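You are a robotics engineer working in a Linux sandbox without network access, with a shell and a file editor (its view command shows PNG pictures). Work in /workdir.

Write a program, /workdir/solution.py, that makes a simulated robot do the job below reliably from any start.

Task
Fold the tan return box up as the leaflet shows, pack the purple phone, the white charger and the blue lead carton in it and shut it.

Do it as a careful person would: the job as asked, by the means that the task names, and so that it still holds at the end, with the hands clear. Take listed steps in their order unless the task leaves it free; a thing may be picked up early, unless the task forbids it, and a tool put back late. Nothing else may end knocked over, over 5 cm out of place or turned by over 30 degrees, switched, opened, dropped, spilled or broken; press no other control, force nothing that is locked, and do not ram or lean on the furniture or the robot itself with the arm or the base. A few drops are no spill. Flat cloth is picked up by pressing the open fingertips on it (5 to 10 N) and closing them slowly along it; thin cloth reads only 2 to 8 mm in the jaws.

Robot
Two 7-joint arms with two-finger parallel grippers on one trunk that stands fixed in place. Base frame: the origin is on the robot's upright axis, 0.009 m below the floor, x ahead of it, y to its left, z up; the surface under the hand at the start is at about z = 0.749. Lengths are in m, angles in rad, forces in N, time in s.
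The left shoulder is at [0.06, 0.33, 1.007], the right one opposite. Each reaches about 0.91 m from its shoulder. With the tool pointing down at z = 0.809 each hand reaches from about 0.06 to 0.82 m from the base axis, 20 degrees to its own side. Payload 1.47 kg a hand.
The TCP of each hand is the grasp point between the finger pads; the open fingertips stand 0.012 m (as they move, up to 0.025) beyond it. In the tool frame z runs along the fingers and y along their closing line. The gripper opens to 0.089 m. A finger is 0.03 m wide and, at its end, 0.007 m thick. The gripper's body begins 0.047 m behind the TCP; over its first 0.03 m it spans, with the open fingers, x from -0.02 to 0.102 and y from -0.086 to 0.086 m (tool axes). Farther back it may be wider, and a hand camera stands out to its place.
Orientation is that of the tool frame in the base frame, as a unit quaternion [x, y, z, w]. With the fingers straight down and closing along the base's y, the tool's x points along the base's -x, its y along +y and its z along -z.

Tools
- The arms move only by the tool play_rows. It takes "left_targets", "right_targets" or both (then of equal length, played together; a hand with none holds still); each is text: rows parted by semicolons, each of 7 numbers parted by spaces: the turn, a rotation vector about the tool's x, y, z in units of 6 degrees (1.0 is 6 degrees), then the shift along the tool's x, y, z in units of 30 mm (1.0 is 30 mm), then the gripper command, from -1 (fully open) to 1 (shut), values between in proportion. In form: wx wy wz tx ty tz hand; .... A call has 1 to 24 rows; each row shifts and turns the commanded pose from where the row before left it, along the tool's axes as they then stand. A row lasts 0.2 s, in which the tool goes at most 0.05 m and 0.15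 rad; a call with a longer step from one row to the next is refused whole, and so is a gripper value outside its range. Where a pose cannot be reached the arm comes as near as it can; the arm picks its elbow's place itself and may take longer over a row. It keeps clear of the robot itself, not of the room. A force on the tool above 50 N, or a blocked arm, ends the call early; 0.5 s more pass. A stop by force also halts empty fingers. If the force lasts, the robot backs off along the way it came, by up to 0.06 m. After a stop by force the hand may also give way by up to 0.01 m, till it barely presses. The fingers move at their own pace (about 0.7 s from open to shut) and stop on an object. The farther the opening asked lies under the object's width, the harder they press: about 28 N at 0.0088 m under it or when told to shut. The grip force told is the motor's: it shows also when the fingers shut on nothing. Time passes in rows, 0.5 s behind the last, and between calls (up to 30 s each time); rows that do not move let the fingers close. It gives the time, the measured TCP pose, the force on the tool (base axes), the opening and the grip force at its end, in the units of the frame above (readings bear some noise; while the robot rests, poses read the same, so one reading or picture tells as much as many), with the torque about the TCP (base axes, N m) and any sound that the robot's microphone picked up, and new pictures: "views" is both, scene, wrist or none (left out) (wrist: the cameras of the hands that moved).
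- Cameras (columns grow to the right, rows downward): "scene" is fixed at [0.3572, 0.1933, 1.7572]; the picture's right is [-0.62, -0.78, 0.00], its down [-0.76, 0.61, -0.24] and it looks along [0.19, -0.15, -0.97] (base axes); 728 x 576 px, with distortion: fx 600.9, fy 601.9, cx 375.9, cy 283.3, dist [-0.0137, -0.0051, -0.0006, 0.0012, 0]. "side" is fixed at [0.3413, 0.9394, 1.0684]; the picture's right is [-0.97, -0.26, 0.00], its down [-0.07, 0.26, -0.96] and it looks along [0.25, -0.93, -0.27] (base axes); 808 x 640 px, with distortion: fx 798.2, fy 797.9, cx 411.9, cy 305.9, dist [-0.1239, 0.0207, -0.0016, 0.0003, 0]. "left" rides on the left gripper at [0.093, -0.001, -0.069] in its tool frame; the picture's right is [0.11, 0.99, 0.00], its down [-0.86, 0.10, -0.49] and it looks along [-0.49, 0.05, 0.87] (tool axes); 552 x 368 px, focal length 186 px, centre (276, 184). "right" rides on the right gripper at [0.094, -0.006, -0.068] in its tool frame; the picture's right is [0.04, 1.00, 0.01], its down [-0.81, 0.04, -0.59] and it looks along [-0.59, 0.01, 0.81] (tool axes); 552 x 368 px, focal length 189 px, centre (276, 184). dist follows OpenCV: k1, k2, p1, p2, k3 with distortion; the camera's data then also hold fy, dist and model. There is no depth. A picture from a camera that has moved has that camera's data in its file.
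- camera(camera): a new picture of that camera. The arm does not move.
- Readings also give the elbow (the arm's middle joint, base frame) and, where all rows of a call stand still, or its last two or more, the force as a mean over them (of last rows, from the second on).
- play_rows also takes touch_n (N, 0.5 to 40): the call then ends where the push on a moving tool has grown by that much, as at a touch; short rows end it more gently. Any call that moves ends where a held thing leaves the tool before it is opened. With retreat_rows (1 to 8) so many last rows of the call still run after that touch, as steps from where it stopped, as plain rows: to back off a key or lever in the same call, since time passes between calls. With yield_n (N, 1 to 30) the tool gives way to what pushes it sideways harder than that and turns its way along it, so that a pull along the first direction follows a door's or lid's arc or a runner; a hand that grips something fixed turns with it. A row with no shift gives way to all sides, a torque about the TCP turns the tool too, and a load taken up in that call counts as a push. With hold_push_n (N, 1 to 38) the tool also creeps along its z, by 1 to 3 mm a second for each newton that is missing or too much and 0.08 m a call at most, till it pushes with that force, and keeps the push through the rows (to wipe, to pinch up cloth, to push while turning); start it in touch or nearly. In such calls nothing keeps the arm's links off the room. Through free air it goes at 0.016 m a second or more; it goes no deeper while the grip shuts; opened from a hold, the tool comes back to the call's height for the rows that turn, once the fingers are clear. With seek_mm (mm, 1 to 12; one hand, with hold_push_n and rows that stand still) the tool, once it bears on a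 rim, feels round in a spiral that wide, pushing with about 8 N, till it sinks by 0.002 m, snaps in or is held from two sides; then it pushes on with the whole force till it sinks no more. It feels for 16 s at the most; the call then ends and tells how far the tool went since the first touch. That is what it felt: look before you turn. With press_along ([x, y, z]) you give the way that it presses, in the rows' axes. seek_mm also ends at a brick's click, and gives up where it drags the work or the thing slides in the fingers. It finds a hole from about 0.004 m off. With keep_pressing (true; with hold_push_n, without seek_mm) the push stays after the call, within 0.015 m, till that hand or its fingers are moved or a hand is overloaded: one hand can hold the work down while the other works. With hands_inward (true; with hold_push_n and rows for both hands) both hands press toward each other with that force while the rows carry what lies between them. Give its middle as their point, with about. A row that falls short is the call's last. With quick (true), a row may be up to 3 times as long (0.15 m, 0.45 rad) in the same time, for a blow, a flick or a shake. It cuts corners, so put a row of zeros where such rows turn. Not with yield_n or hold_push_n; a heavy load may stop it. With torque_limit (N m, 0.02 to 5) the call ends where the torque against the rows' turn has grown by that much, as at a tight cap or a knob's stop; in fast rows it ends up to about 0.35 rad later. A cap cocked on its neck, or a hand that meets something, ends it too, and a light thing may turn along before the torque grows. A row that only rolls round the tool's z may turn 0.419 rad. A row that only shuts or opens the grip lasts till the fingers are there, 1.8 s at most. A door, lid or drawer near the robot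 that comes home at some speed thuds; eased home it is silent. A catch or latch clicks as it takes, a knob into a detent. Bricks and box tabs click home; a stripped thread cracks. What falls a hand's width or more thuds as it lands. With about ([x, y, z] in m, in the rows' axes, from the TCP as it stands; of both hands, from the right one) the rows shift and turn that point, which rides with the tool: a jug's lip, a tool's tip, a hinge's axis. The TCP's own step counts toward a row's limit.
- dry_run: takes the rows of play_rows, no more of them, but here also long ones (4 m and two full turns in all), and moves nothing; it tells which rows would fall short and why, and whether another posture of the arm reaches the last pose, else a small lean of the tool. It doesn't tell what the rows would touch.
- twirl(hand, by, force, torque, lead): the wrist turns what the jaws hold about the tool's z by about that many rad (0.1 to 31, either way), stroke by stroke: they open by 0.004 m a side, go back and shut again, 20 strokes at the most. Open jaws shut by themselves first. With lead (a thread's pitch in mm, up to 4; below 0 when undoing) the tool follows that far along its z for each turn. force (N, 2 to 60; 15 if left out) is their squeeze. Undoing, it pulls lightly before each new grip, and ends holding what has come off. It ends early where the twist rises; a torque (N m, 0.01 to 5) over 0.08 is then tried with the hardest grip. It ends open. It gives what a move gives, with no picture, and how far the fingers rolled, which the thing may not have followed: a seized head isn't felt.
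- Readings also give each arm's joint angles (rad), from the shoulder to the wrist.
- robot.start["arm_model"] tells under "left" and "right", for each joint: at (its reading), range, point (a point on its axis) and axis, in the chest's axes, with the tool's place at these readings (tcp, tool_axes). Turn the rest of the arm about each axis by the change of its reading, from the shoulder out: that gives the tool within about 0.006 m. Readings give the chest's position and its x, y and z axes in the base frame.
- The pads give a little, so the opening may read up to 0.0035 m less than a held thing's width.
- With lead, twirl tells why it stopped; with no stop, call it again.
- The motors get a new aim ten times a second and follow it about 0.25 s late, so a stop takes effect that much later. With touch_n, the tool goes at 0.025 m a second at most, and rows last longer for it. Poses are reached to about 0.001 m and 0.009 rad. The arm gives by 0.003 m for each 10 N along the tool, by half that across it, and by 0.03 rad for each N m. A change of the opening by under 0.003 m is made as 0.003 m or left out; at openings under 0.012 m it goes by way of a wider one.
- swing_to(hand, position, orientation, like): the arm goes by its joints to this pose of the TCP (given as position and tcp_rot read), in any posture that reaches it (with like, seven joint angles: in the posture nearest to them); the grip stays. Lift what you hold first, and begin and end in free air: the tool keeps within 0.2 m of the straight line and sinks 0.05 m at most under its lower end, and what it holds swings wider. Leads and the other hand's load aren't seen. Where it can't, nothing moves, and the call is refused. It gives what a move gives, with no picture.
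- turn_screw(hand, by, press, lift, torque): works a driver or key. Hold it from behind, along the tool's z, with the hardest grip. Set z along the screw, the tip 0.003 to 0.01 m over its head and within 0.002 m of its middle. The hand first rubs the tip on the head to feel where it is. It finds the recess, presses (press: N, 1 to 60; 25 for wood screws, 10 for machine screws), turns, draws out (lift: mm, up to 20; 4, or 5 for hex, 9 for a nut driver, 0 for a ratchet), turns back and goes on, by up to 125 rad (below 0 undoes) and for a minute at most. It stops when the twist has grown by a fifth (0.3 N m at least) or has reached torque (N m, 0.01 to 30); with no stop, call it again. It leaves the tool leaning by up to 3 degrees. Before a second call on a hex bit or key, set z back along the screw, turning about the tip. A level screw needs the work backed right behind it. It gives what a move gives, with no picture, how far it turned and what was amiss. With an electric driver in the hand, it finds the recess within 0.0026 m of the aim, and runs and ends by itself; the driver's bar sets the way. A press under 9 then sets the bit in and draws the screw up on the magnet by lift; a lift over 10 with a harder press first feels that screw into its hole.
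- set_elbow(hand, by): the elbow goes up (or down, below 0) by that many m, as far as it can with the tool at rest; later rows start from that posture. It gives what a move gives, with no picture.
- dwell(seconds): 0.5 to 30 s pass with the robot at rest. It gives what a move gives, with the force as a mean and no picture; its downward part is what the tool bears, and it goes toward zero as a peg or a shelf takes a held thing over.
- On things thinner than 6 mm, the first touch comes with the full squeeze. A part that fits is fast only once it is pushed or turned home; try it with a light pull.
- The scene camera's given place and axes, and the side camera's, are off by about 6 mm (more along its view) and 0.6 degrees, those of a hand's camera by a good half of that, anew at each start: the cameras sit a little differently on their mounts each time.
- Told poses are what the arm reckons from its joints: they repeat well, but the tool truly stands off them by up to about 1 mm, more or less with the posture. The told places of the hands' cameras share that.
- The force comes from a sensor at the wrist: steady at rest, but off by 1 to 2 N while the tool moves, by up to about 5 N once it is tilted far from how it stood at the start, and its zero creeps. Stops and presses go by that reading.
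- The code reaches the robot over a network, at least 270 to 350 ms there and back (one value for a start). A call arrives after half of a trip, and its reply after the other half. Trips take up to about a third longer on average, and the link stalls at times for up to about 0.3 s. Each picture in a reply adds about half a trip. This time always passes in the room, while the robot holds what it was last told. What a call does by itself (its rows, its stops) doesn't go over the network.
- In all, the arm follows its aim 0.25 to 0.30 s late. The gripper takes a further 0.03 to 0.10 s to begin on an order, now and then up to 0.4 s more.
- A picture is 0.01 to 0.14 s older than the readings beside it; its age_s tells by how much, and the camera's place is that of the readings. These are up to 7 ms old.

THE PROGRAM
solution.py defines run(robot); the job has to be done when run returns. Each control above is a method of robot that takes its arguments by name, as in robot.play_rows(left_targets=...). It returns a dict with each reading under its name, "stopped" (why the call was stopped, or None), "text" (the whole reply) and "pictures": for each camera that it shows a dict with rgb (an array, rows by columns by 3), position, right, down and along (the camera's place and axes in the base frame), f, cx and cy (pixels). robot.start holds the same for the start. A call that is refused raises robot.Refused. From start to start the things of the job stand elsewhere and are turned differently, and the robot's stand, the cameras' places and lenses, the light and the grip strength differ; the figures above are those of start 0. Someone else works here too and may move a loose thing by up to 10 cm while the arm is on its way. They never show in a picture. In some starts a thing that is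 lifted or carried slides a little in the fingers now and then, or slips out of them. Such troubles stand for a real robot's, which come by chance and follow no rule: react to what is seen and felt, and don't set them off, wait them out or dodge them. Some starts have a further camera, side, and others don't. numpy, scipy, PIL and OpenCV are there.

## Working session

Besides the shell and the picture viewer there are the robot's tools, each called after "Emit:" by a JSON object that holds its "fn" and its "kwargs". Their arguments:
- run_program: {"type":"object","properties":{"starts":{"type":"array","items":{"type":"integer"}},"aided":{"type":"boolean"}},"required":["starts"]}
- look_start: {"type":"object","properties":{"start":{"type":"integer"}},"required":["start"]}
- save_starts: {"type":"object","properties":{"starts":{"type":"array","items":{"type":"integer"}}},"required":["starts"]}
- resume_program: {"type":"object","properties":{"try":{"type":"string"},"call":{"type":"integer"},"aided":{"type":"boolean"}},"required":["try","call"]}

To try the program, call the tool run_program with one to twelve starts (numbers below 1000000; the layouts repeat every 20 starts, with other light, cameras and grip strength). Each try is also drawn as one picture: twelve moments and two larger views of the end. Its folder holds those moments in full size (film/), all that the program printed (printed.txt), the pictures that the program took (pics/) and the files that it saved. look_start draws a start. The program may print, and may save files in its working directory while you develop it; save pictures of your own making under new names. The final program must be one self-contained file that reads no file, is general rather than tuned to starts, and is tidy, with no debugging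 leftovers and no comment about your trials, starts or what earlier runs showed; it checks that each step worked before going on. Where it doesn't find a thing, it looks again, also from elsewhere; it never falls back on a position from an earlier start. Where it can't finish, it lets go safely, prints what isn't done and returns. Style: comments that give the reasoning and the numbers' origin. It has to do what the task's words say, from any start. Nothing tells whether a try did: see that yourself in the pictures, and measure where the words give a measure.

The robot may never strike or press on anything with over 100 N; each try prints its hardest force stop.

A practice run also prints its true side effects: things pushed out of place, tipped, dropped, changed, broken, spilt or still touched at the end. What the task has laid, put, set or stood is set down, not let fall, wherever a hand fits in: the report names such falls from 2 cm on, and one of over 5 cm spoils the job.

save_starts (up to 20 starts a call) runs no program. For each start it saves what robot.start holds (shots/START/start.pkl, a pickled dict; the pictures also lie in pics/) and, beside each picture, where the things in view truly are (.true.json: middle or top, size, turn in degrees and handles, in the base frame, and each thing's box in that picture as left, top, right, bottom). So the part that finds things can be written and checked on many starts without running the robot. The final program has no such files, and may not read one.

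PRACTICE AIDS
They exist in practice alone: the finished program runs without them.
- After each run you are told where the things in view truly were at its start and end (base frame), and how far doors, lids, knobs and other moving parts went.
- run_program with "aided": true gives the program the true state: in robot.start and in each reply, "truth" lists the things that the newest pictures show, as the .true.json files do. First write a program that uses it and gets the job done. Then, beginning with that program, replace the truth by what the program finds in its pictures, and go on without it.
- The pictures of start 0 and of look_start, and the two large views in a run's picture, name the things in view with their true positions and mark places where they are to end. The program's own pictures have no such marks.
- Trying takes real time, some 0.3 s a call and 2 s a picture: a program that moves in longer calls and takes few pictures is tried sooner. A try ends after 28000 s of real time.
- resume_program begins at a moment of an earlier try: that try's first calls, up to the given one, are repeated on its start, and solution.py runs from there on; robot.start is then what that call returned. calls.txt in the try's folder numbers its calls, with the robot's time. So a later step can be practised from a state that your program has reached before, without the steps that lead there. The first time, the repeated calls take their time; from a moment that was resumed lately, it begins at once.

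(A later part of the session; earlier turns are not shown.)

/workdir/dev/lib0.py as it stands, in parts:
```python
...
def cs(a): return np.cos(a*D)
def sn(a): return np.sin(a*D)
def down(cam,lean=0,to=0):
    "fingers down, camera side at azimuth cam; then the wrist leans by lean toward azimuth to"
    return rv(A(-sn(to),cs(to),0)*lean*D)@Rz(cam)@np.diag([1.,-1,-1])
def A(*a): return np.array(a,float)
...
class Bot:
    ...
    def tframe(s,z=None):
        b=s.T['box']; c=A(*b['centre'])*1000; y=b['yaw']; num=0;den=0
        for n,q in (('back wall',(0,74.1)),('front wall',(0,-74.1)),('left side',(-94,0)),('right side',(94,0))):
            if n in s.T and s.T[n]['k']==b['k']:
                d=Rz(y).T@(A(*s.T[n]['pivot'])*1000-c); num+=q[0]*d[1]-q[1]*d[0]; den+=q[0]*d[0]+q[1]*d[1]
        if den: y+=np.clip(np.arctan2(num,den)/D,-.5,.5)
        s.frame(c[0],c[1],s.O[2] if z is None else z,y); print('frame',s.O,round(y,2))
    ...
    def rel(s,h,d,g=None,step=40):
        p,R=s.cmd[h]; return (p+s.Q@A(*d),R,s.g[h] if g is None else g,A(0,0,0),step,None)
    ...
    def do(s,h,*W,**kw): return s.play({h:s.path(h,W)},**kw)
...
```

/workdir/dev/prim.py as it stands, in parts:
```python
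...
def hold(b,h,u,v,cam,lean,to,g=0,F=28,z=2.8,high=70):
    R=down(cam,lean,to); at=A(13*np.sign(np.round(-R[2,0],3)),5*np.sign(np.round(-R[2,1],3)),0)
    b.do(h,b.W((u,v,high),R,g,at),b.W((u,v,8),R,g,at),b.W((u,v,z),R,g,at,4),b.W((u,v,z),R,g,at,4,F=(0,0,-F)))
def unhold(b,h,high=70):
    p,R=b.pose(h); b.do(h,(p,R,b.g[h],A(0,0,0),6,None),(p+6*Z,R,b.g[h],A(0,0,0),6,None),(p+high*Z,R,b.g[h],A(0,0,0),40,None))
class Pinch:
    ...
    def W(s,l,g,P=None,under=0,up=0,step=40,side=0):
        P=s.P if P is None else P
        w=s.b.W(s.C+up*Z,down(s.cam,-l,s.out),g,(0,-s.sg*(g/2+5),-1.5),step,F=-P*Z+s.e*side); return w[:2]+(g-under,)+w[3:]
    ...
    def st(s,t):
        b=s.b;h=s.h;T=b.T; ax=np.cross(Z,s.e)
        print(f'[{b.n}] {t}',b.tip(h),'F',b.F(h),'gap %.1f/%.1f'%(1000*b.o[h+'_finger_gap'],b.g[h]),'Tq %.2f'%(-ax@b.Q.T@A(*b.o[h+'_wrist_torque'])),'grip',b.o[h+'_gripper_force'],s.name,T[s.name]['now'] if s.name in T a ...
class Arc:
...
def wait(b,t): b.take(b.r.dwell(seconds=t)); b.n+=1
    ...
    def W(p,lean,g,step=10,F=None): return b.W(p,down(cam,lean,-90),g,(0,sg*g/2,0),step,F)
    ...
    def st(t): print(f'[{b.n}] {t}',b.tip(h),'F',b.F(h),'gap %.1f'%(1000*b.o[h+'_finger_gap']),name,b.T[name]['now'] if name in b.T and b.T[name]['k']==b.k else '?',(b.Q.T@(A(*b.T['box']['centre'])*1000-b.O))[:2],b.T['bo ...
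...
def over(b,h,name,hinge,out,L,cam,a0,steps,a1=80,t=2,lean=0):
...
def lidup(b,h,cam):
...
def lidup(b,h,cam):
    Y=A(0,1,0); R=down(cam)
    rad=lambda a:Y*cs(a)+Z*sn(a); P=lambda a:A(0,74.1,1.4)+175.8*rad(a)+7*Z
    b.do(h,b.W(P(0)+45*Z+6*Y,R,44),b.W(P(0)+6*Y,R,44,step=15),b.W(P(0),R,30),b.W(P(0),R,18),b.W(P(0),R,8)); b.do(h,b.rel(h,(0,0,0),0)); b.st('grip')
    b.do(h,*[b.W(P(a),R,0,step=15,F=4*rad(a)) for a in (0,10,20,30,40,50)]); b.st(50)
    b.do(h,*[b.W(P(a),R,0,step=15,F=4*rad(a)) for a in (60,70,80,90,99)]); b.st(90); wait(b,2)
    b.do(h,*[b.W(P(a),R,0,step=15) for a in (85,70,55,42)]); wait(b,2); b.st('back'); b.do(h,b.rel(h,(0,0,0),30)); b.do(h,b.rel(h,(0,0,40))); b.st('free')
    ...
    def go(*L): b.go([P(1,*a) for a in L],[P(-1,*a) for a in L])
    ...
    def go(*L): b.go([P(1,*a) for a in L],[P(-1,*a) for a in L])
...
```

View /workdir/runs/048_start0/film.png

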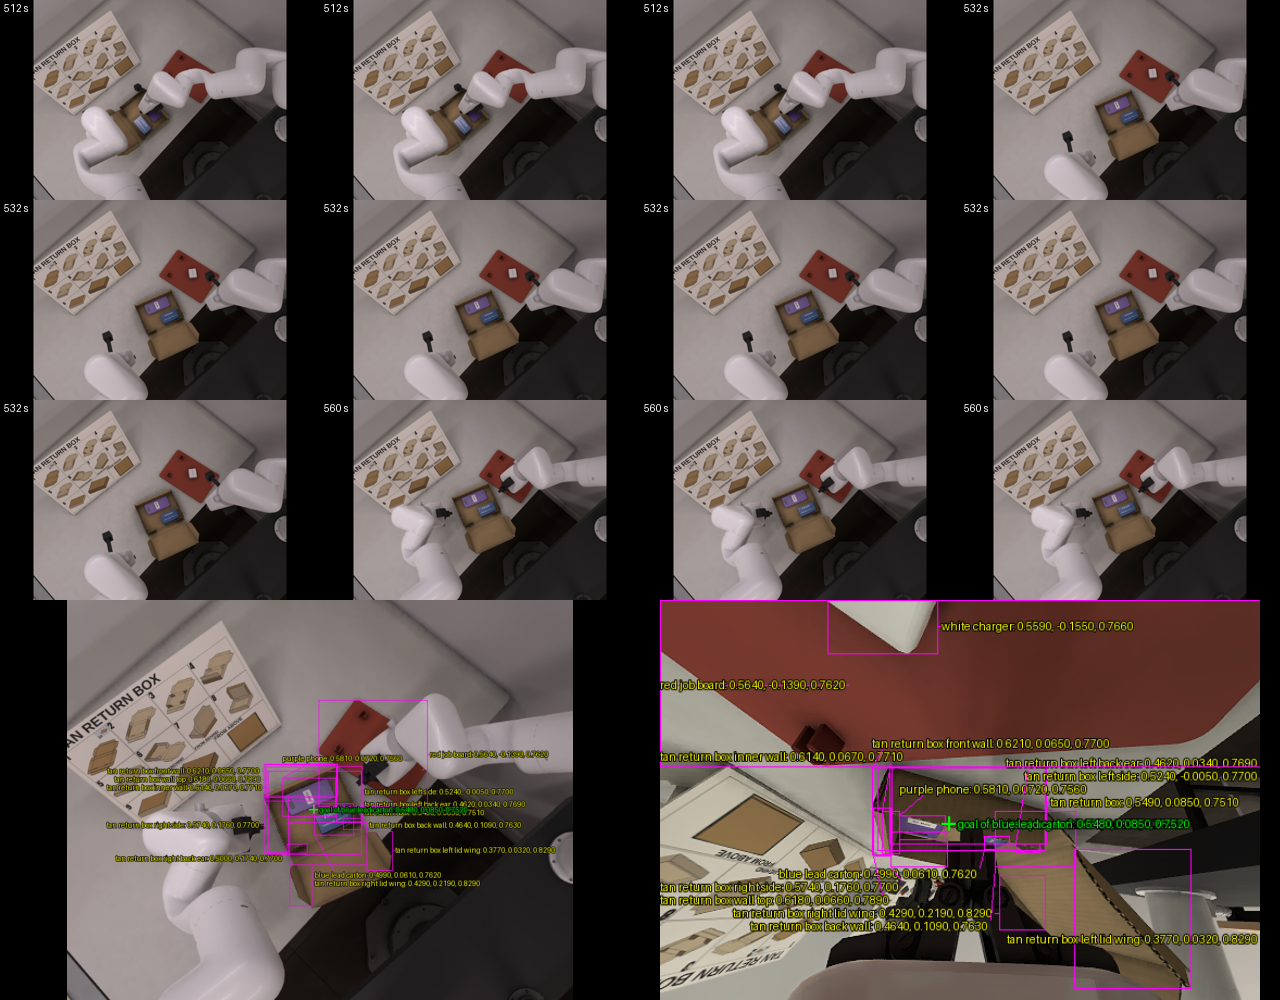

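```bash
cd /workdir; tail -8 runs/043_start0/calls.txt | cut -c1-150; sed -n '/^def run/,$p' runs/043_start0/solution.py; tail -12 runs/043_start0/printed.txt | cut -c1-260; sed -n '/^def run/,$p' runs/046_start0/solution.py; cat runs/046_start0/printed.txt | cut -c1-260 | head -12; grep -n "^18[0-3]" runs/043_start0/calls.txt | cut -c1-120
```

```text
186 422.9 s play_rows
187 423.2 s camera
188 427.0 s play_rows
189 429.8 s dwell
190 432.5 s play_rows
191 433.8 s play_rows
192 434.1 s camera
193 434.6 s camera
def run(robot):
    b=Bot(robot); b.cam('left'); b.tframe(749); W=b.W; h='right'
    b.do(h,b.rel(h,(0,0,50)))
    hold(b,'right',0,146,0,42,-90,F=36,high=30); b.cam('left'); b.tframe(); b.st()
    fold2(b,'left','right lid wing',(89.5,213),0,29.5,450,108,holder='right'); b.tframe()
    fold2(b,'left','left lid wing',(-89.5,213),180,29.5,450,108,holder='right'); b.tframe()
    b.do('left',W((0,280,90),down(450),44),W((0,280,90),down(360),44))
    fold2(b,'left','lid flap',(0,249.9),90,29.7,360,108,holder='right'); b.cam('left'); b.st()
    unhold(b,'right',60); hold(b,'right',0,-20,0,15,-90,F=15,high=70); b.tframe(); lidup(b,'left',360); b.cam('side','left'); b.st()
[30] off [ -0.5 244.4   9.9] F [ 0.   0.1 -0.1] gap 80.5 lid flap 12.6 [ 1. -0.] 1.0 H [-1.7 -0.2 22.2]
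[34] 108 [  0.3 221.6  23.4] F [0.4 3.7 2. ] gap 44.9 lid flap 106.6 [ 1. -0.] 1.0 H [-1.3  0.  22. ]
[35] free [ -0.2 244.2  47.1] F [-0.1  0.3 -0.2] gap 44.6 lid flap 57.1 [ 1. -0.] 1.0 H [-1.   0.5 21.7]
[36]  t=409.5 l:[ -0.2 244.2  47.1] F[-0.1  0.3 -0.2] g44.6 r:[  4.6 152.4   5.6] F[-1.   0.5 21.7] g0.0 IW=94 LBE=91 LLW=55 LS=92 LF=57 RBE=88 RLW=59 RS=88 WT=85 | box [ 1. -0.  2.] 1.0 0 
frame [552. 162. 749.] 1.2
[39] flap t=419.1 l:[  0.3 224.3   3.9] F[0.5 2.8 1.6] g60.7 r:[ -0.2 -15.4   3. ] F[-4.  -2.  20.3] g0.0 FW=89 IW=94 LBE=91 LLW=55 LS=92 LF=83 RLW=59 RS=88 WT=85 | box [0. 0. 2.] 1.0 0 
[40] 40 t=422.9 l:[  0.1 177.9 112.7] F[-0.1  2.6  0.1] g60.7 r:[ -0.1 -15.3   2.9] F[-4.3 -2.3 20.7] g0.0 BW=17 FW=89 IW=94 LBE=91 LLW=55 LS=92 LID=28 LF=63 RLW=59 RS=88 WT=85 | box [0. 0. 2.] 1.0 0 
   note: ['left hand out of reach, approached as far as the arm can: row 14 (row 14: the arm would meet the other arm; short by 0.012 m and 0.0 rad)']
   off left [-0.3 24.5  3.8]
[42] 90 t=427.0 l:[  0.2  38.6 160.3] F[0.4 1.1 0.5] g60.4 r:[ -0.1 -15.3   2.9] F[-4.2 -2.3 20.8] g0.0 BW=17 FW=89 IW=94 LBE=91 LS=92 LID=80 LF=62 RBE=88 RFE=90 RS=88 WT=85 | box [0. 0. 2.] 1.0 0 
[45] free t=433.8 l:[ -0.5 175.9 162.3] F[ 0.   0.2 -0.4] g60.4 r:[  0.  -15.3   3. ] F[-3.5 -1.7 20.1] g0.0 BW=4 FW=89 IW=94 LBE=91 LS=92 LID=37 LF=57 RBE=88 RFE=90 RS=88 WT=85 | box [0. 0. 2.] 1.0 0 
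[47]  t=433.8 l:[ -0.5 175.9 162.3] F[ 0.   0.2 -0.4] g60.4 r:[  0.  -15.3   3. ] F[-3.5 -1.7 20.1] g0.0 BW=4 FW=89 IW=94 LBE=91 LS=92 LID=37 LF=57 RBE=88 RFE=90 RS=88 WT=85 | box [0. 0. 2.] 1.0 0 
def run(robot):
    b=Bot(robot); b.cam('scene'); b.tframe(749); W=b.W; h='right'
    hold(b,'right',0,-15,0,22,-90,F=16,high=70,z=11); b.cam('left'); b.tframe(); lidup(b,'left',360,12)
    b.do('left',W((120,250,220),down(450))); unhold(b,'right',100); b.do(h,W((-150,0,150),down(-90))); b.cam('scene'); b.tframe(); wings(b)
frame [550. 157. 749.] 0.86
frame [550. 157. 749.] 0.86
[5] grip t=497.9 l:[ -0.1 246.2  45.4] F[1.5 1.6 0.5] g2.6 r:[  1.4 -10.1  12.7] F[-3.8 -3.2 19. ] g0.0 BW=13 FW=89 IW=94 LBE=84 LLW=55 LS=92 LID=-2 LF=78 RBE=88 RS=88 WT=85 | box [0. 0. 2.] 1.0 0 
[6] 90 t=501.3 l:[  1.1  50.7 184.6] F[-3.2  3.  -7.5] g3.3 r:[ 2.4 -9.2 12.8] F[-2.1 -1.1 18.6] g0.0 BW=91 FW=89 IW=94 LBE=90 LS=91 LID=9 LF=-9 RBE=90 RLW=59 RS=88 WT=85 | box [ 1. -0.  2.] 0.0 0 
   off left [ 1.1 -0.7  2.7]
[9] rebent t=510.3 l:[  1.3 218.2 102. ] F[1.5 0.2 0.7] g3.3 r:[ 2.1 -8.7 12.5] F[-1.6 -0.7 18.3] g0.0 BW=32 FW=89 IW=94 LBE=90 LLW=55 LS=91 LID=1 LF=99 RBE=89 RS=88 WT=85 | box [1. 1. 2.] 1.0 0 
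[11] back t=515.0 l:[  0.9 191.6 140.1] F[2.1 3.8 3.2] g3.3 r:[ 2.1 -8.8 12.4] F[-2.8 -1.2 18.3] g0.0 BW=47 FW=89 IW=94 LBE=90 LLW=55 LS=91 LID=1 LF=55 RBE=89 RS=88 WT=85 | box [1. 1. 2.] 1.0 0 
   off left [ 0.4 -0.5  2.6]
   off left [-1.   0.4 -4.7]
[13] free t=518.5 l:[ -0.7 190.3 176.4] F[-0.1  0.6  0. ] g30.0 r:[ 2.1 -8.8 12.4] F[-2.8 -1.1 18.4] g0.0 BW=43 FW=89 IW=94 LBE=90 LLW=55 LS=91 LID=1 LF=46 RBE=89 RS=88 WT=85 | box [1. 1. 2.] 1.0 0 
frame [551. 158. 749.] 0.7
   note: ['left hand out of reach, approached as far as the arm can: row 3 (row 3: the arm is stretched; short by 0.018 m and 0.07 rad)', 'right hand out of reach, approached as far as the arm can: row 3 (row 3: the arm would meet the other arm; short by 0.016
180:180 407.1 s dwell
181:181 409.5 s play_rows
182:182 409.8 s camera
183:183 412.6 s play_rows
```

```bash
cd /workdir && sed -n '/^def run/,$p' runs/045_start0/solution.py; cat runs/045_start0/printed.txt | cut -c1-200 | sed -n 8,40p
```

```text
def run(robot):
    b=Bot(robot); b.cam('left'); b.tframe(749); W=b.W; h='right'
    b.do(h,b.rel(h,(0,0,90))); hold(b,'right',0,0,0,15,-90,F=20,high=70); b.cam('left'); b.tframe(); lidup(b,'left',360)
    b.do('left',W((0,330,200),down(360),30)); unhold(b,'right',100); b.cam('scene'); b.tframe()
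    pack(b,h,'purple phone',(631,-121,784),58,8,38,(0,-52),0)
    sg=np.sign(down(0)[1,1]); foot=A(0,-48,2.8)
    def O(a,k,g): return W(foot+57*A(0,cs(a),sn(a))-k*Z,down(0,min(90-a,12),90),g,(0,sg*g/2,0),5)
    b.do(h,O(90,19,16),O(90,19,16),O(80,17,18),O(68,14,20),O(55,12,22),O(42,10,24),O(30,8,26),O(20,7,28)); b.st('20'); b.cam(h); print(b.T['purple phone'])
    b.do(h,O(12,6,30),W(foot+A(0,64,6),down(0,12,90),30,(0,sg*15,0),3)); print(b.T['purple phone']); b.do(h,b.rel(h,(0,0,100))); b.cam(h); b.tframe()
    pack(b,h,'white charger',(559,-155,766),-32,37,4,(46,36),0); b.do(h,b.rel(h,(0,0,0),43)); b.do(h,b.rel(h,(0,0,100)))
    pack(b,h,'blue lead carton',(484,-155,765),-68,46,4,(-32,40),90-90); b.cam(h)
    b.do(h,b.rel(h,(0,0,0),51)); b.do(h,b.rel(h,(0,0,100))); b.cam(h)
   off left [-0.6 48.1  0.4]
[9] 90 t=430.2 l:[  0.5  64.  159.4] F[ 0.2  0.9 -0.2] g63.7 r:[ 4.7 10.8  2.7] F[-3.7 -0.9 25.7] g0.0 BW=13 FW=89 IW=94 LBE=91 LLW=55 LS=92 LID=-2 RBE=88 RLW=59 RS=88 WT=85 | box [1. 2. 2.] 1.0 0 
   note: ['left hand out of reach, approached as far as the arm can: row 1 (row 1: the arm would meet the other arm; short by 0.005 m and 0.0 rad)']
   off left [   3.3 -105.8   52.2]
[11] back t=434.2 l:[  0.8  64.  159.7] F[ 0.   1.3 -0.1] g63.7 r:[ 4.8 10.8  2.7] F[-3.8 -0.3 25.5] g0.0 BW=13 FW=89 IW=94 LBE=91 LLW=55 LS=92 LID=-2 RBE=88 RLW=59 RS=88 WT=85 | box [1. 2. 2.] 1.0 0 
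[12] free t=435.5 l:[  0.6  67.3 218.7] F[ 0.4  0.4 -0.5] g64.0 r:[ 4.8 10.9  2.7] F[-3.  -0.4 25.1] g0.0 BW=13 FW=89 IW=94 LBE=91 LLW=55 LS=92 LID=-2 RBE=88 RLW=59 RS=88 WT=85 | box [1. 2. 2.] 1.0 0 
frame [550. 160. 749.] 1.01
[17] grip t=446.1 l:[ -3.1 327.5 200.2] F[ 0.   0.4 -0.2] g30.0 r:[  75.5 -282.7   43.3] F[-0.6  0.   0.3] g8.3 BW=13 FW=89 IW=94 LLW=55 LS=92 LID=-2 LF=62 RLW=59 RS=88 WT=85 | box [0. 0. 2.] 1.0 0 
grip 21.6
weight [-0.1 -0.4 -1.5]
[19] down t=451.6 l:[ -3.1 327.5 200.2] F[ 0.3  0.4 -0.2] g30.0 r:[ -0.1 -51.8  40.2] F[-0.9 -0.5  0. ] g8.3 BW=13 FW=89 IW=94 LBE=91 LS=92 LID=-2 LF=62 RBE=88 RLW=59 RS=88 WT=85 | box [0. 0. 2.] 1.0 
   note: ['right hand out of reach, approached as far as the arm can: row 16 (row 16: the arm is stretched; short by 0.005 m and 0.0 rad)']
   off right [-0.9 -4.   7.2]
[20] 20 t=456.2 l:[ -3.1 327.5 200.2] F[ 0.1  0.6 -0.2] g30.0 r:[ -0.8 -12.   25.4] F[-0.5 -0.2 -0.4] g28.7 BW=14 FW=89 IW=94 LBE=91 LLW=55 LS=92 LID=-2 LF=62 RBE=88 RS=88 WT=85 | box [-0. -2.  2.] 1.
{'name': 'purple phone', 'centre': [0.551, 0.124, 0.756], 'size': [0.057, 0.122, 0.008], 'yaw': 91.0, 'tilt': 180, 'foot_top_z': [0.752, 0.761], 'k': 22}
   note: ['right hand out of reach, approached as far as the arm can: row 2 (row 2: the arm is stretched; short by 0.005 m and 0.0 rad)']
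   off right [ -1.4 -12.3   9.1]
{'name': 'purple phone', 'centre': [0.551, 0.124, 0.756], 'size': [0.057, 0.122, 0.008], 'yaw': 91.0, 'tilt': 180, 'foot_top_z': [0.752, 0.761], 'k': 23}
   note: ['right hand out of reach, approached as far as the arm can: row 1 (row 1: the arm is stretched; short by 0.011 m and 0.0 rad)']
   off right [ -1.   -1.4 -79.5]
frame [550. 158. 749.] 1.34
[26] grip t=466.4 l:[ -1.1 329.3 200.2] F[ 0.3  0.6 -0.3] g30.0 r:[   2.4 -313.6   10. ] F[-0.5 -0.4 -0.1] g37.3 BW=14 FW=89 IW=94 LLW=55 LID=-2 LF=62 RFE=90 RLW=59 RS=88 WT=85 | box [0. 0. 2.] 1.0 0 
grip 18.5
weight [ 0.1  0.1 -0.5]
   note: ['right hand out of reach, approached as far as the arm can: row 9 (row 9: the arm is stretched; short by 0.04 m and 0.07 rad)']
   off right [ -4.6 -40.2  72.5]
[28] down t=472.0 l:[ -1.1 329.5 200.3] F[ 0.3  0.7 -0.1] g30.0 r:[40.5 -4.  79.6] F[-0.5 -0.3 -0.6] g37.3 BW=14 FW=89 IW=94 LBE=91 LS=92 LF=62 RBE=88 RFE=90 RLW=59 RS=88 WT=85 | box [0. 0. 2.] 1.0 0 
   note: ['right hand out of reach, approached as far as the arm can: row 1 (row 1: the arm is stretched; short by 0.012 m and 0.0 rad)']
   off right [ -1.1  -1.  -76. ]
[32] grip t=481.0 l:[ -1.2 329.6 200.3] F[ 0.4  0.5 -0.1] g30.0 r:[ -72.9 -311.3    8.1] F[-0.4 -0.4 -0.1] g45.5 BW=14 FW=89 IW=94 LLW=55 LS=92 LID=-2 LF=62 RFE=90 RLW=59 WT=85 | box [0. 0. 2.] 1.0 0 
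grip 8.2
weight [ 0.1  0.2 -0.4]
[34] down t=486.9 l:[ -1.4 329.2 200.3] F[0.  0.5 0. ] g30.0 r:[-31.6  40.    9.1] F[-1.8 -2.   4.4] g45.5 BW=14 FW=89 IW=94 LBE=91 LLW=55 LS=92 LID=-2 RBE=88 RFE=90 RS=88 WT=85 | box [0. 0. 2.] 1.0 0
```

```bash
cd /workdir && cat >> dev/prim.py <<'EOF'
def lidpt(bw,a,s,off=1.4): return A(0,74.1,1.4)+38*A(0,cs(bw),sn(bw))+s*A(0,cs(a),sn(a))+off*A(0,sn(a),-cs(a))
def close1(b):
    h='left'; cam=360; sg=np.sign(down(cam)[1,1])
    def P(bw,a,s,lean,k=0,g=0,d=0*Z,step=15): return b.W(lidpt(bw,a,s)+d,down(cam,lean,90),g,(0,-sg*(g/2+6.5),-k),step)
    b.do(h,P(25,25,138,20,7,d=A(0,20,110),step=40),P(25,25,138,35,7,d=A(0,20,0),step=30),P(25,25,138,35,7))
    b.do(h,P(40,40,138,35,7),P(55,55,138,35,7),P(70,74,125,35),P(88,98,115,35)); b.st('98')
    b.do(h,P(90,115,100,30),P(90,130,88,25),P(90,142,81,20)); b.st('142')
    unhold(b,'right',10); b.do('right',b.W((0,-150,70),down(-90,15,-90),0)); b.cam('right')
    b.do(h,P(90,152,81,15),P(90,162,81,12)); b.st('162')
    b.do(h,*[P(90,162,81,12,g=g) for g in (11,22,33,44,55,66,77,88,88)]); b.st('open')
def straddle(b,a,g=80,zb=20,F=0,back=0,step=5):
    cam=360; sg=np.sign(down(cam)[1,1]); B=A(0,75.5+back,zb); ss=np.arange(40,100,.2); p=min((lidpt(90,a,s) for s in ss),key=lambda p:abs(np.linalg.norm(p-B)-g)); l=np.arcsin((p[2]-zb)/g)/D
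    return b.W(p,down(cam,l,90),g,(0,-sg*g/2,0),step,F=-F*Z)
def close2(b):
    h='left'
    b.do(h,straddle(b,162,88,back=8)); b.st('astride'); b.do(h,straddle(b,162)); b.st('backed'); b.cam('right')
    R=lambda v,z,F=0,step=5:b.W((0,v,z),down(-90,3,-90),0,(-15,0,0),step,F=(0,F,0))
    b.do('right',R(-100,60,step=20),R(-85,60),R(-76.4,50.6,6)); b.st('70')
    b.do('right',R(-67.5,45.8,6),R(-61,44.4,6)); b.st('103'); b.cam('scene','side','right')
    for a,v in ((168,-62.5),(172,-64),(175,-65)):
        b.go([straddle(b,a,F=8,step=2)],[R(v,43,5)]); b.st(a)
    b.do('right',R(-75,44),R(-100,50)); b.st('out'); b.cam('right')
    b.do('right',R(-100,70),R(-45,70)); 
    for z in (48,44,41,39): b.do('right',R(-45,z,step=2)); b.st(z)
    b.do('right',R(-45,70),R(-150,120,step=30)); b.do(h,straddle(b,170,88,back=8),b.rel(h,(0,20,80),88)); b.cam('right','side'); b.st('free'); wait(b,10); b.st('later')
EOF
cat > dev/e2.py <<'EOF'
def run(robot):
    b=Bot(robot); b.cam('left'); b.tframe(749); W=b.W; h='right'
    b.do(h,b.rel(h,(0,0,70))); hold(b,'right',0,-15,0,22,-90,F=20,high=70); b.cam('left'); b.tframe()
    b.do('left',W((0,250,90),down(360),44),W((100,213,90),down(450),0)); b.cam('left')
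    over(b,'left','right lid wing',(89.5,200),0,29.5,450,57,((138,6),(165,10)),95)
    b.do('left',W((-100,213,90),down(450),0)); b.cam('left'); b.tframe()
    over(b,'left','left lid wing',(-89.5,200),180,29.5,450,57,((138,6),(165,10)),95)
    b.do('left',W((0,280,90),down(450),44),W((0,280,90),down(360),44)); b.cam('left'); b.tframe()
    lidup(b,'left',360); b.do('left',W((0,260,200),down(360),0))
    unhold(b,'right',70); R=down(-90,30,-90); at=(15,0,0)
    b.do(h,W((0,-71,70),R,0,at),W((0,-71,45),R,0,at),W((0,-71,41),R,0,at,3,F=(0,0,-18))); b.cam('scene'); b.tframe(); b.st('hold')
    close1(b); close2(b)
EOF
cat dev/lib0.py dev/prim.py dev/e2.py > solution.py
```

```text
(no output)
```

Emit:
{"fn": "resume_program", "kwargs": {"try": "043_start0", "call": 182, "aided": true}}

```text
start 0: the program ran to its end; ended at 547 s after 63 calls; force stops 0; side effects: return box lid is still touched; picture: runs/049_start0/film.png
truly, at the start (base frame, m): tan return box middle [0.558, 0.165, 0.751], turned 2.0 degrees; purple phone middle [0.631, -0.121, 0.784], turned 4.0 degrees; tan return box inside top [0.558, 0.166, 0.752], turned 2.0 degrees; white charger middle [0.559, -0.155, 0.766], turned 148.0 degrees; blue lead carton middle [0.484, -0.155, 0.765], turned 112.0 degrees; tan return box back wall middle [0.555, 0.258, 0.751], turned to -0.0 degrees (shut 90.0, open 0.0); tan return box right back ear middle [0.668, 0.26, 0.751], turned to 0.0 degrees (shut 90.0, open 0.0); tan return box lid middle [0.553, 0.346, 0.751], turned to 0.0 degrees (shut 90.0, open 0.0); tan return box right lid wing middle [0.656, 0.351, 0.751], turned to 0.0 degrees (shut 90.0, open 0.0); tan return box right side middle [0.671, 0.168, 0.751],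 turned to 0.0 degrees (shut 90.0, open 0.0); tan return box left back ear middle [0.443, 0.254, 0.751], turned to 0.0 degrees (shut 90.0, open 0.0); red job board middle [0.564, -0.139, 0.762], turned -74.0 degrees; tan return box left lid wing middle [0.449, 0.345, 0.751], turned to 0.0 degrees (shut 90.0, open 0.0); tan return box lid flap middle [0.55, 0.429, 0.751], turned to 0.0 degrees (shut 90.0, open 0.0); tan return box left side middle [0.445, 0.161, 0.751], turned to 0.0 degrees (shut 90.0, open 0.0); tan return box front wall middle [0.561, 0.071, 0.751], turned to -0.0 degrees (shut 90.0, open 0.0)
truly, at the end (base frame, m): tan return box middle [0.553, 0.07, 0.751], turned 1.0 degrees; purple phone middle [0.631, -0.121, 0.784], turned 4.0 degrees; tan return box inside top [0.553, 0.071, 0.752], turned 1.0 degrees; blue lead carton middle [0.484, -0.155, 0.765], turned 112.0 degrees; tan return box lid middle [0.551, 0.166, 0.85], turned to 39.8 degrees (shut 90.0, open 0.0); tan return box lid flap middle [0.552, 0.15, 0.921], turned to 77.0 degrees (shut 90.0, open 0.0); tan return box wall top middle [0.555, -0.001, 0.789], turned to 85.2 degrees (shut 90.0, open 0.0); tan return box left lid wing middle [0.463, 0.15, 0.852], turned to 93.7 degrees (shut 90.0, open 0.0); tan return box right lid wing middle [0.64, 0.154, 0.852], turned to 94.3 degrees (shut 90.0, open 0.0); tan return box inner wall middle [0.555, 0.003, 0.771], turned to 93.7 degrees (shut 90.0, open 0.0); tan return box front wall middle [0.555, -0.005, 0.77], turned to 89.2 degrees (shut 90.0, open 0.0); tan return box back wall middle [0.552, 0.156, 0.766], turned to 51.4 degrees (shut 90.0, open 0.0); tan return box left back ear middle [0.48, 0.139, 0.769], turned to 90.7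 degrees (shut 90.0, open 0.0); tan return box right back ear middle [0.625, 0.142, 0.77], turned to 88.6 degrees (shut 90.0, open 0.0); tan return box left side middle [0.46, 0.068, 0.77], turned to 91.8 degrees (shut 90.0, open 0.0); tan return box right side middle [0.648, 0.072, 0.77], turned to 88.5 degrees (shut 90.0, open 0.0)
truly, parts that move: tan return box back wall turns from 90 (shut) to 0 (open) degrees: -0 at the start, -0 to 90.7 on the way, 51.4 at the end; tan return box right back ear turns from 90 (shut) to 0 (open) degrees: 0 at the start, 0 to 90.1 on the way, 88.6 at the end; tan return box lid turns from 90 (shut) to 0 (open) degrees: 0 at the start, 0 to 71.5 on the way, 39.8 at the end; tan return box right lid wing turns from 90 (shut) to 0 (open) degrees: 0 at the start, 0 to 172 on the way, 94.3 at the end; tan return box right side turns from 90 (shut) to 0 (open) degrees: 0 at the start, 0 to 88.5 on the way, 88.5 at the end; tan return box left back ear turns from 90 (shut) to 0 (open) degrees: 0 at the start, 0 to 90.8 on the way, 90.7 at the end; tan return box left lid wing turns from 90 (shut) to 0 (open) degrees: 0 at the start, 0 to 165.6 on the way, 93.7 at the end; tan return box lid flap turns from 90 (shut) to 0 (open) degrees: 0 at the start, -9.2 to 143.4 on the way, 77 at the end
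.9  53.3] F[ 0.3 -3.6  0.6] g0.0 BW=78 FW=89 IW=94 LBE=91 LLW=94 LID=65 LF=90 RBE=88 RLW=98 RS=88 WT=85 | box [ -0.8 -31.    2. ] 1.0 0 
[45] 103 t=507.9 l:[ 0.1 43.5 45.5] F[-1.8  2.2  5.6] g82.5 r:[  0.9 -73.9  47.5] F[ 1.5 -3.8  0.3] g0.0 BW=77 FW=89 IW=94 LBE=91 LLW=94 LID=65 LF=119 RBE=88 RLW=98 RS=88 WT=85 | box [ -0.8 -31.    2. ] 1.0 0 
[49] 168 t=511.7 l:[-0.5 40.9 37.9] F[0.3 1.7 5.7] g83.2 r:[  0.1 -74.3  45.6] F[ 0.4 -2.7  0.2] g0.0 BW=77 FW=89 IW=94 LBE=91 LLW=94 LS=92 LID=65 LF=116 RBE=88 RLW=98 RS=88 WT=85 | box [ -0.8 -30.    2. ] 1.0 0 
[50] 172 t=513.7 l:[-1.4 39.5 34.5] F[-0.4  1.3  4.4] g82.8 r:[ -1.5 -75.1  45.8] F[ 0.8 -2.4  0.5] g0.0 BW=77 FW=89 IW=94 LBE=91 LLW=94 LS=92 LID=65 LF=112 RBE=88 RLW=98 RS=88 WT=85 | box [ -1.8 -30.    2. ] 1.0 0 
[51] 175 t=515.2 l:[-1.3 39.6 32.8] F[-1.5  2.5  6.6] g82.5 r:[ -1.3 -76.4  45.6] F[ 0.4 -2.6 -0.4] g0.0 BW=77 FW=89 IW=94 LBE=91 LLW=94 LS=92 LID=65 LF=110 RBE=88 RLW=97 RS=88 WT=85 | box [ -1.8 -29.    2. ] 1.0 0 
[52] out t=518.6 l:[-1.8 38.9 32. ] F[0.  1.6 4.2] g81.8 r:[  -0.5 -114.7   51.4] F[ 0.1 -1.4  0.1] g0.0 BW=87 FW=89 IW=94 LBE=91 LLW=94 LS=92 LID=65 LF=60 RBE=89 RLW=97 RS=88 WT=85 | box [ -1.8 -29.    2. ] 1.0 0 
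[55] 48 t=526.0 l:[-1.3 43.  31.1] F[0.8 6.5 2.3] g81.8 r:[  2.7 -63.4  52.1] F[-0.6 -9.4  5.3] g0.0 BW=79 FW=89 IW=94 LBE=91 LLW=94 LS=92 LID=67 LF=133 RBE=89 RLW=96 RS=88 WT=85 | box [ -0.5 -21.    2. ] 2.0 0 
[56] 44 t=527.3 l:[-1.5 41.9 30.7] F[0.4 5.6 2.2] g81.5 r:[  2.8 -62.3  48.2] F[-0.4 -8.4  4.4] g0.0 BW=80 FW=89 IW=94 LBE=91 LLW=94 LS=92 LID=68 LF=131 RBE=88 RLW=95 RS=88 WT=85 | box [ -0.4 -16.    2. ] 2.0 0 
[57] 41 t=528.6 l:[-1.7 41.6 30.6] F[0.5 5.4 2.5] g81.5 r:[  2.4 -61.9  44.3] F[-0.5 -7.6  3.5] g0.0 BW=81 FW=89 IW=94 LBE=91 LLW=94 LS=92 LID=68 LF=129 RBE=89 RLW=95 RS=88 WT=85 | box [ -0.3 -12.    2. ] 1.0 0 
[58] 39 t=529.6 l:[-1.8 41.4 30.6] F[0.2 5.2 2.3] g81.5 r:[  1.8 -62.4  41.2] F[-0.3 -7.1  2.9] g0.0 BW=82 FW=89 IW=94 LBE=91 LLW=94 LS=92 LID=69 LF=128 RBE=89 RLW=94 RS=88 WT=85 | box [ -0.3 -10.    2. ] 1.0 0 
[62] free t=535.2 l:[ -3.8  59.7 110.9] F[-0.2  0.7 -0.4] g87.4 r:[  -0.5 -164.9  120.4] F[-0.3 -0.2 -0.2] g0.0 BW=51 FW=89 IW=94 LBE=91 LLW=94 LS=92 LID=40 LF=77 RBE=89 RLW=94 RS=88 WT=85 | box [  0.7 -89.    2. ] 1.0 0 
[63] later t=547.0 l:[ -3.1  59.7 111.4] F[-0.1  0.8 -0.1] g87.4 r:[  -0.6 -164.9  120.4] F[-0.4 -0.2 -0.1] g0.0 BW=51 FW=89 IW=94 LBE=91 LLW=94 LS=92 LID=40 LF=77 RBE=89 RLW=94 RS=88 WT=85 | box [  0.7 -89.    2. ] 1.0 0
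```

```bash
cd /workdir && sed -i 's/FW=89 //; s/IW=94 //; s/WT=85 //' runs/049_start0/printed.txt; head -36 runs/049_start0/printed.txt | cut -c1-250; ./v - 'pics.*(right|side|scene)' 3 .6
```

```text
frame [552. 162. 749.] 1.3
   off right [ -5.1  -4.  -25.6]
frame [549. 159. 749.] 1.2
[7] 138 t=424.6 l:[ 77.6 200.6  16. ] F[5.1 0.4 2.1] g0.0 r:[ 3.2 -7.5  3. ] F[-7.  -4.8 28.1] g0.0 LBE=91 LS=92 LF=57 RBE=88 RLW=142 RS=88 | box [0. 0. 2.] 1.0 0 
[8] 165 t=425.9 l:[ 71.2 200.6   5.3] F[4.1 0.4 4.9] g0.0 r:[ 3.2 -7.5  3. ] F[-6.7 -4.7 28. ] g0.0 LBE=91 LS=92 LF=57 RBE=88 RLW=172 RS=88 | box [0. 0. 2.] 1.0 0 
[9] held t=428.7 l:[ 71.1 200.6   5.2] F[4.1 0.5 5. ] g0.0 r:[ 3.2 -7.5  3. ] F[-6.7 -4.7 28.1] g0.0 LBE=91 LS=92 LF=57 RBE=88 RLW=172 RS=88 | box [0. 0. 2.] 1.0 0 
[10] free t=431.4 l:[100.5 200.2  64.8] F[ 0.3  0.1 -0.3] g0.0 r:[ 3.2 -7.4  3. ] F[-6.7 -4.7 28.2] g0.0 LBE=91 LS=92 LF=57 RBE=88 RLW=98 RS=88 | box [0. 0. 2.] 1.0 0 
frame [549. 159. 749.] 1.2
[13] 138 t=437.0 l:[-79.7 200.4  17.8] F[-3.2  0.6  3.4] g0.0 r:[ 3.3 -7.4  3. ] F[-5.3 -3.1 27.5] g0.0 LBE=91 LLW=134 LS=92 LF=57 RBE=88 RS=88 | box [ 1. -0.  2.] 1.0 0 
[14] 165 t=438.3 l:[-73.1 200.7   7.7] F[0.3 0.4 4.8] g0.0 r:[ 3.3 -7.4  3. ] F[-5.2 -3.  27.3] g0.0 LBE=91 LLW=165 LS=92 LF=57 RBE=88 RS=88 | box [ 1. -0.  2.] 1.0 0 
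[15] held t=441.1 l:[-73.1 200.7   7.5] F[0.8 0.4 4.5] g0.0 r:[ 3.3 -7.4  3. ] F[-5.1 -2.9 27.2] g0.0 LBE=91 LLW=166 LS=92 LF=57 RBE=88 RS=88 | box [ 1. -0.  2.] 1.0 0 
[16] free t=443.5 l:[-102.3  200.7   65.8] F[ 0.4  0.2 -0.5] g0.0 r:[ 3.4 -7.3  3. ] F[-4.9 -2.9 27. ] g0.0 LBE=91 LLW=94 LS=92 LF=57 RBE=88 RS=88 | box [ 1. -0.  2.] 1.0 0 
frame [550. 159. 749.] 1.2
[20] grip t=452.8 l:[ -1.1 250.2   9.4] F[-1.1  1.1  1.3] g3.3 r:[ 2.5 -7.3  3. ] F[-4.9 -2.6 27.2] g0.0 LLW=94 LS=92 LF=90 RBE=88 RLW=98 RS=88 | box [0. 0. 2.] 1.0 0 
[21] 90 t=456.7 l:[ -0.1  50.5 183.8] F[-2.   3.2 -9. ] g3.3 r:[ 3.  -7.   3.2] F[-4.1 -1.6 26.7] g0.0 BW=91 LBE=91 LS=92 LID=9 LF=-9 RBE=90 RLW=98 RS=88 | box [0. 0. 2.] 1.0 0 
[24] rebent t=465.6 l:[  0.  218.4 101.5] F[ 2.6 -1.4  0.1] g3.3 r:[ 2.9 -6.9  3.2] F[-3.8 -1.5 26.6] g0.0 BW=31 LLW=94 LS=92 LID=1 LF=99 RBE=89 RLW=98 RS=88 | box [0. 1. 2.] 1.0 0 
[26] back t=470.4 l:[ -0.4 191.3 140.9] F[2.6 1.3 0.8] g2.6 r:[ 2.9 -6.8  3.2] F[-3.9 -1.9 26.7] g0.0 BW=47 LBE=91 LS=92 LID=1 LF=54 RBE=89 RLW=98 RS=88 | box [0. 1. 2.] 1.0 0 
[28] free t=473.1 l:[ -1.4 191.1 178.9] F[ 0.3  0.4 -0.6] g30.0 r:[ 2.9 -6.8  3.2] F[-3.1 -1.1 26. ] g0.0 BW=43 LBE=91 LLW=94 LS=92 LID=1 LF=52 RBE=89 RS=88 | box [0. 1. 2.] 1.0 0 
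frame [550. 159. 749.] 1.5
[32] hold t=482.8 l:[  0.7 260.8 200.5] F[ 0.   0.3 -0.3] g0.0 r:[ -1.9 -58.5  48.1] F[-3.7 -0.9 19.4] g0.0 BW=43 LBE=91 LS=92 LF=52 RBE=89 RLW=98 RS=88 | box [0. 0. 2.] 1.0 0 
[34] 98 t=490.3 l:[ -0.2  66.3 150.4] F[-0.1  1.2 -0.3] g0.0 r:[ -1.7 -58.6  48.1] F[-3.3 -0.5 19.2] g0.0 BW=89 LBE=91 LLW=94 LS=92 LID=9 LF=51 RLW=98 RS=88 | box [0. 0. 2.] 1.0 0 
[35] 142 t=492.6 l:[-0.1 16.7 89.8] F[0.7 1.1 1.6] g0.0 r:[ -1.7 -58.5  48.1] F[-3.2 -0.5 18.9] g0.0 BW=91 LBE=91 LLW=94 LS=92 LID=50 LF=51 RBE=90 RLW=98 | box [0. 0. 2.] 1.0 0 
[39] 162 t=497.7 l:[-0.3  4.7 65.3] F[-0.5  0.7  1.3] g0.0 r:[  -0.  -150.2   72.4] F[-0.5  0.   0.3] g0.0 BW=91 LBE=91 LLW=94 LS=92 LID=69 LF=51 RBE=90 RLW=98 | box [-0.1 -3.   2. ] 1.0 0 
[40] open t=500.4 l:[-0.5 47.5 56.4] F[0.4 0.9 1.2] g88.4 r:[  -0.  -150.1   72.5] F[-0.6  0.   0.2] g0.0 BW=90 LBE=91 LLW=94 LS=92 LID=62 LF=51 RBE=90 RLW=98 | box [ -0.6 -24.    2. ] 1.0 0 
[41] astride t=501.8 l:[-0.5 44.9 42.6] F[-0.4  0.4  1.1] g88.4 r:[  -0.  -150.2   72.5] F[-0.4 -0.1  0.1] g0.0 BW=90 LBE=91 LLW=94 LS=92 LID=59 LF=51 RBE=90 RLW=98 | box [ -0.7 -28.    2. ] 1.0 0 
[42] backed t=502.9 l:[-0.2 42.5 42.5] F[0.2 0.5 1.2] g80.9 r:[  -0.  -150.2   72.5] F[-0.5 -0.1  0.2] g0.0 BW=89 LBE=91 LLW=94 LS=92 LID=58 LF=51 RBE=89 RLW=98 | box [ -0.8 -31.    2. ] 1.0 0 
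[44] 70 t=506.1 l:[ 0.  43.5 45.1] F[-1.6  2.2  5.3] g81.8 r:[  0.6 -88.9  53.3] F[ 0.3 -3.6  0.6] g0.0 BW=78 LBE=91 LLW=94 LID=65 LF=90 RBE=88 RLW=98 RS=88 | box [ -0.8 -31.    2. ] 1.0 0 
[45] 103 t=507.9 l:[ 0.1 43.5 45.5] F[-1.8  2.2  5.6] g82.5 r:[  0.9 -73.9  47.5] F[ 1.5 -3.8  0.3] g0.0 BW=77 LBE=91 LLW=94 LID=65 LF=119 RBE=88 RLW=98 RS=88 | box [ -0.8 -31.    2. ] 1.0 0 
[49] 168 t=511.7 l:[-0.5 40.9 37.9] F[0.3 1.7 5.7] g83.2 r:[  0.1 -74.3  45.6] F[ 0.4 -2.7  0.2] g0.0 BW=77 LBE=91 LLW=94 LS=92 LID=65 LF=116 RBE=88 RLW=98 RS=88 | box [ -0.8 -30.    2. ] 1.0 0 
[50] 172 t=513.7 l:[-1.4 39.5 34.5] F[-0.4  1.3  4.4] g82.8 r:[ -1.5 -75.1  45.8] F[ 0.8 -2.4  0.5] g0.0 BW=77 LBE=91 LLW=94 LS=92 LID=65 LF=112 RBE=88 RLW=98 RS=88 | box [ -1.8 -30.    2. ] 1.0 0 
[51] 175 t=515.2 l:[-1.3 39.6 32.8] F[-1.5  2.5  6.6] g82.5 r:[ -1.3 -76.4  45.6] F[ 0.4 -2.6 -0.4] g0.0 BW=77 LBE=91 LLW=94 LS=92 LID=65 LF=110 RBE=88 RLW=97 RS=88 | box [ -1.8 -29.    2. ] 1.0 0 
[52] out t=518.6 l:[-1.8 38.9 32. ] F[0.  1.6 4.2] g81.8 r:[  -0.5 -114.7   51.4] F[ 0.1 -1.4  0.1] g0.0 BW=87 LBE=91 LLW=94 LS=92 LID=65 LF=60 RBE=89 RLW=97 RS=88 | box [ -1.8 -29.    2. ] 1.0 0 
[55] 48 t=526.0 l:[-1.3 43.  31.1] F[0.8 6.5 2.3] g81.8 r:[  2.7 -63.4  52.1] F[-0.6 -9.4  5.3] g0.0 BW=79 LBE=91 LLW=94 LS=92 LID=67 LF=133 RBE=89 RLW=96 RS=88 | box [ -0.5 -21.    2. ] 2.0 0 
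[56] 44 t=527.3 l:[-1.5 41.9 30.7] F[0.4 5.6 2.2] g81.5 r:[  2.8 -62.3  48.2] F[-0.4 -8.4  4.4] g0.0 BW=80 LBE=91 LLW=94 LS=92 LID=68 LF=131 RBE=88 RLW=95 RS=88 | box [ -0.4 -16.    2. ] 2.0 0 
[57] 41 t=528.6 l:[-1.7 41.6 30.6] F[0.5 5.4 2.5] g81.5 r:[  2.4 -61.9  44.3] F[-0.5 -7.6  3.5] g0.0 BW=81 LBE=91 LLW=94 LS=92 LID=68 LF=129 RBE=89 RLW=95 RS=88 | box [ -0.3 -12.    2. ] 1.0 0 
[58] 39 t=529.6 l:[-1.8 41.4 30.6] F[0.2 5.2 2.3] g81.5 r:[  1.8 -62.4  41.2] F[-0.3 -7.1  2.9] g0.0 BW=82 LBE=91 LLW=94 LS=92 LID=69 LF=128 RBE=89 RLW=94 RS=88 | box [ -0.3 -10.    2. ] 1.0 0 
9 (1152, 1455, 3)
```

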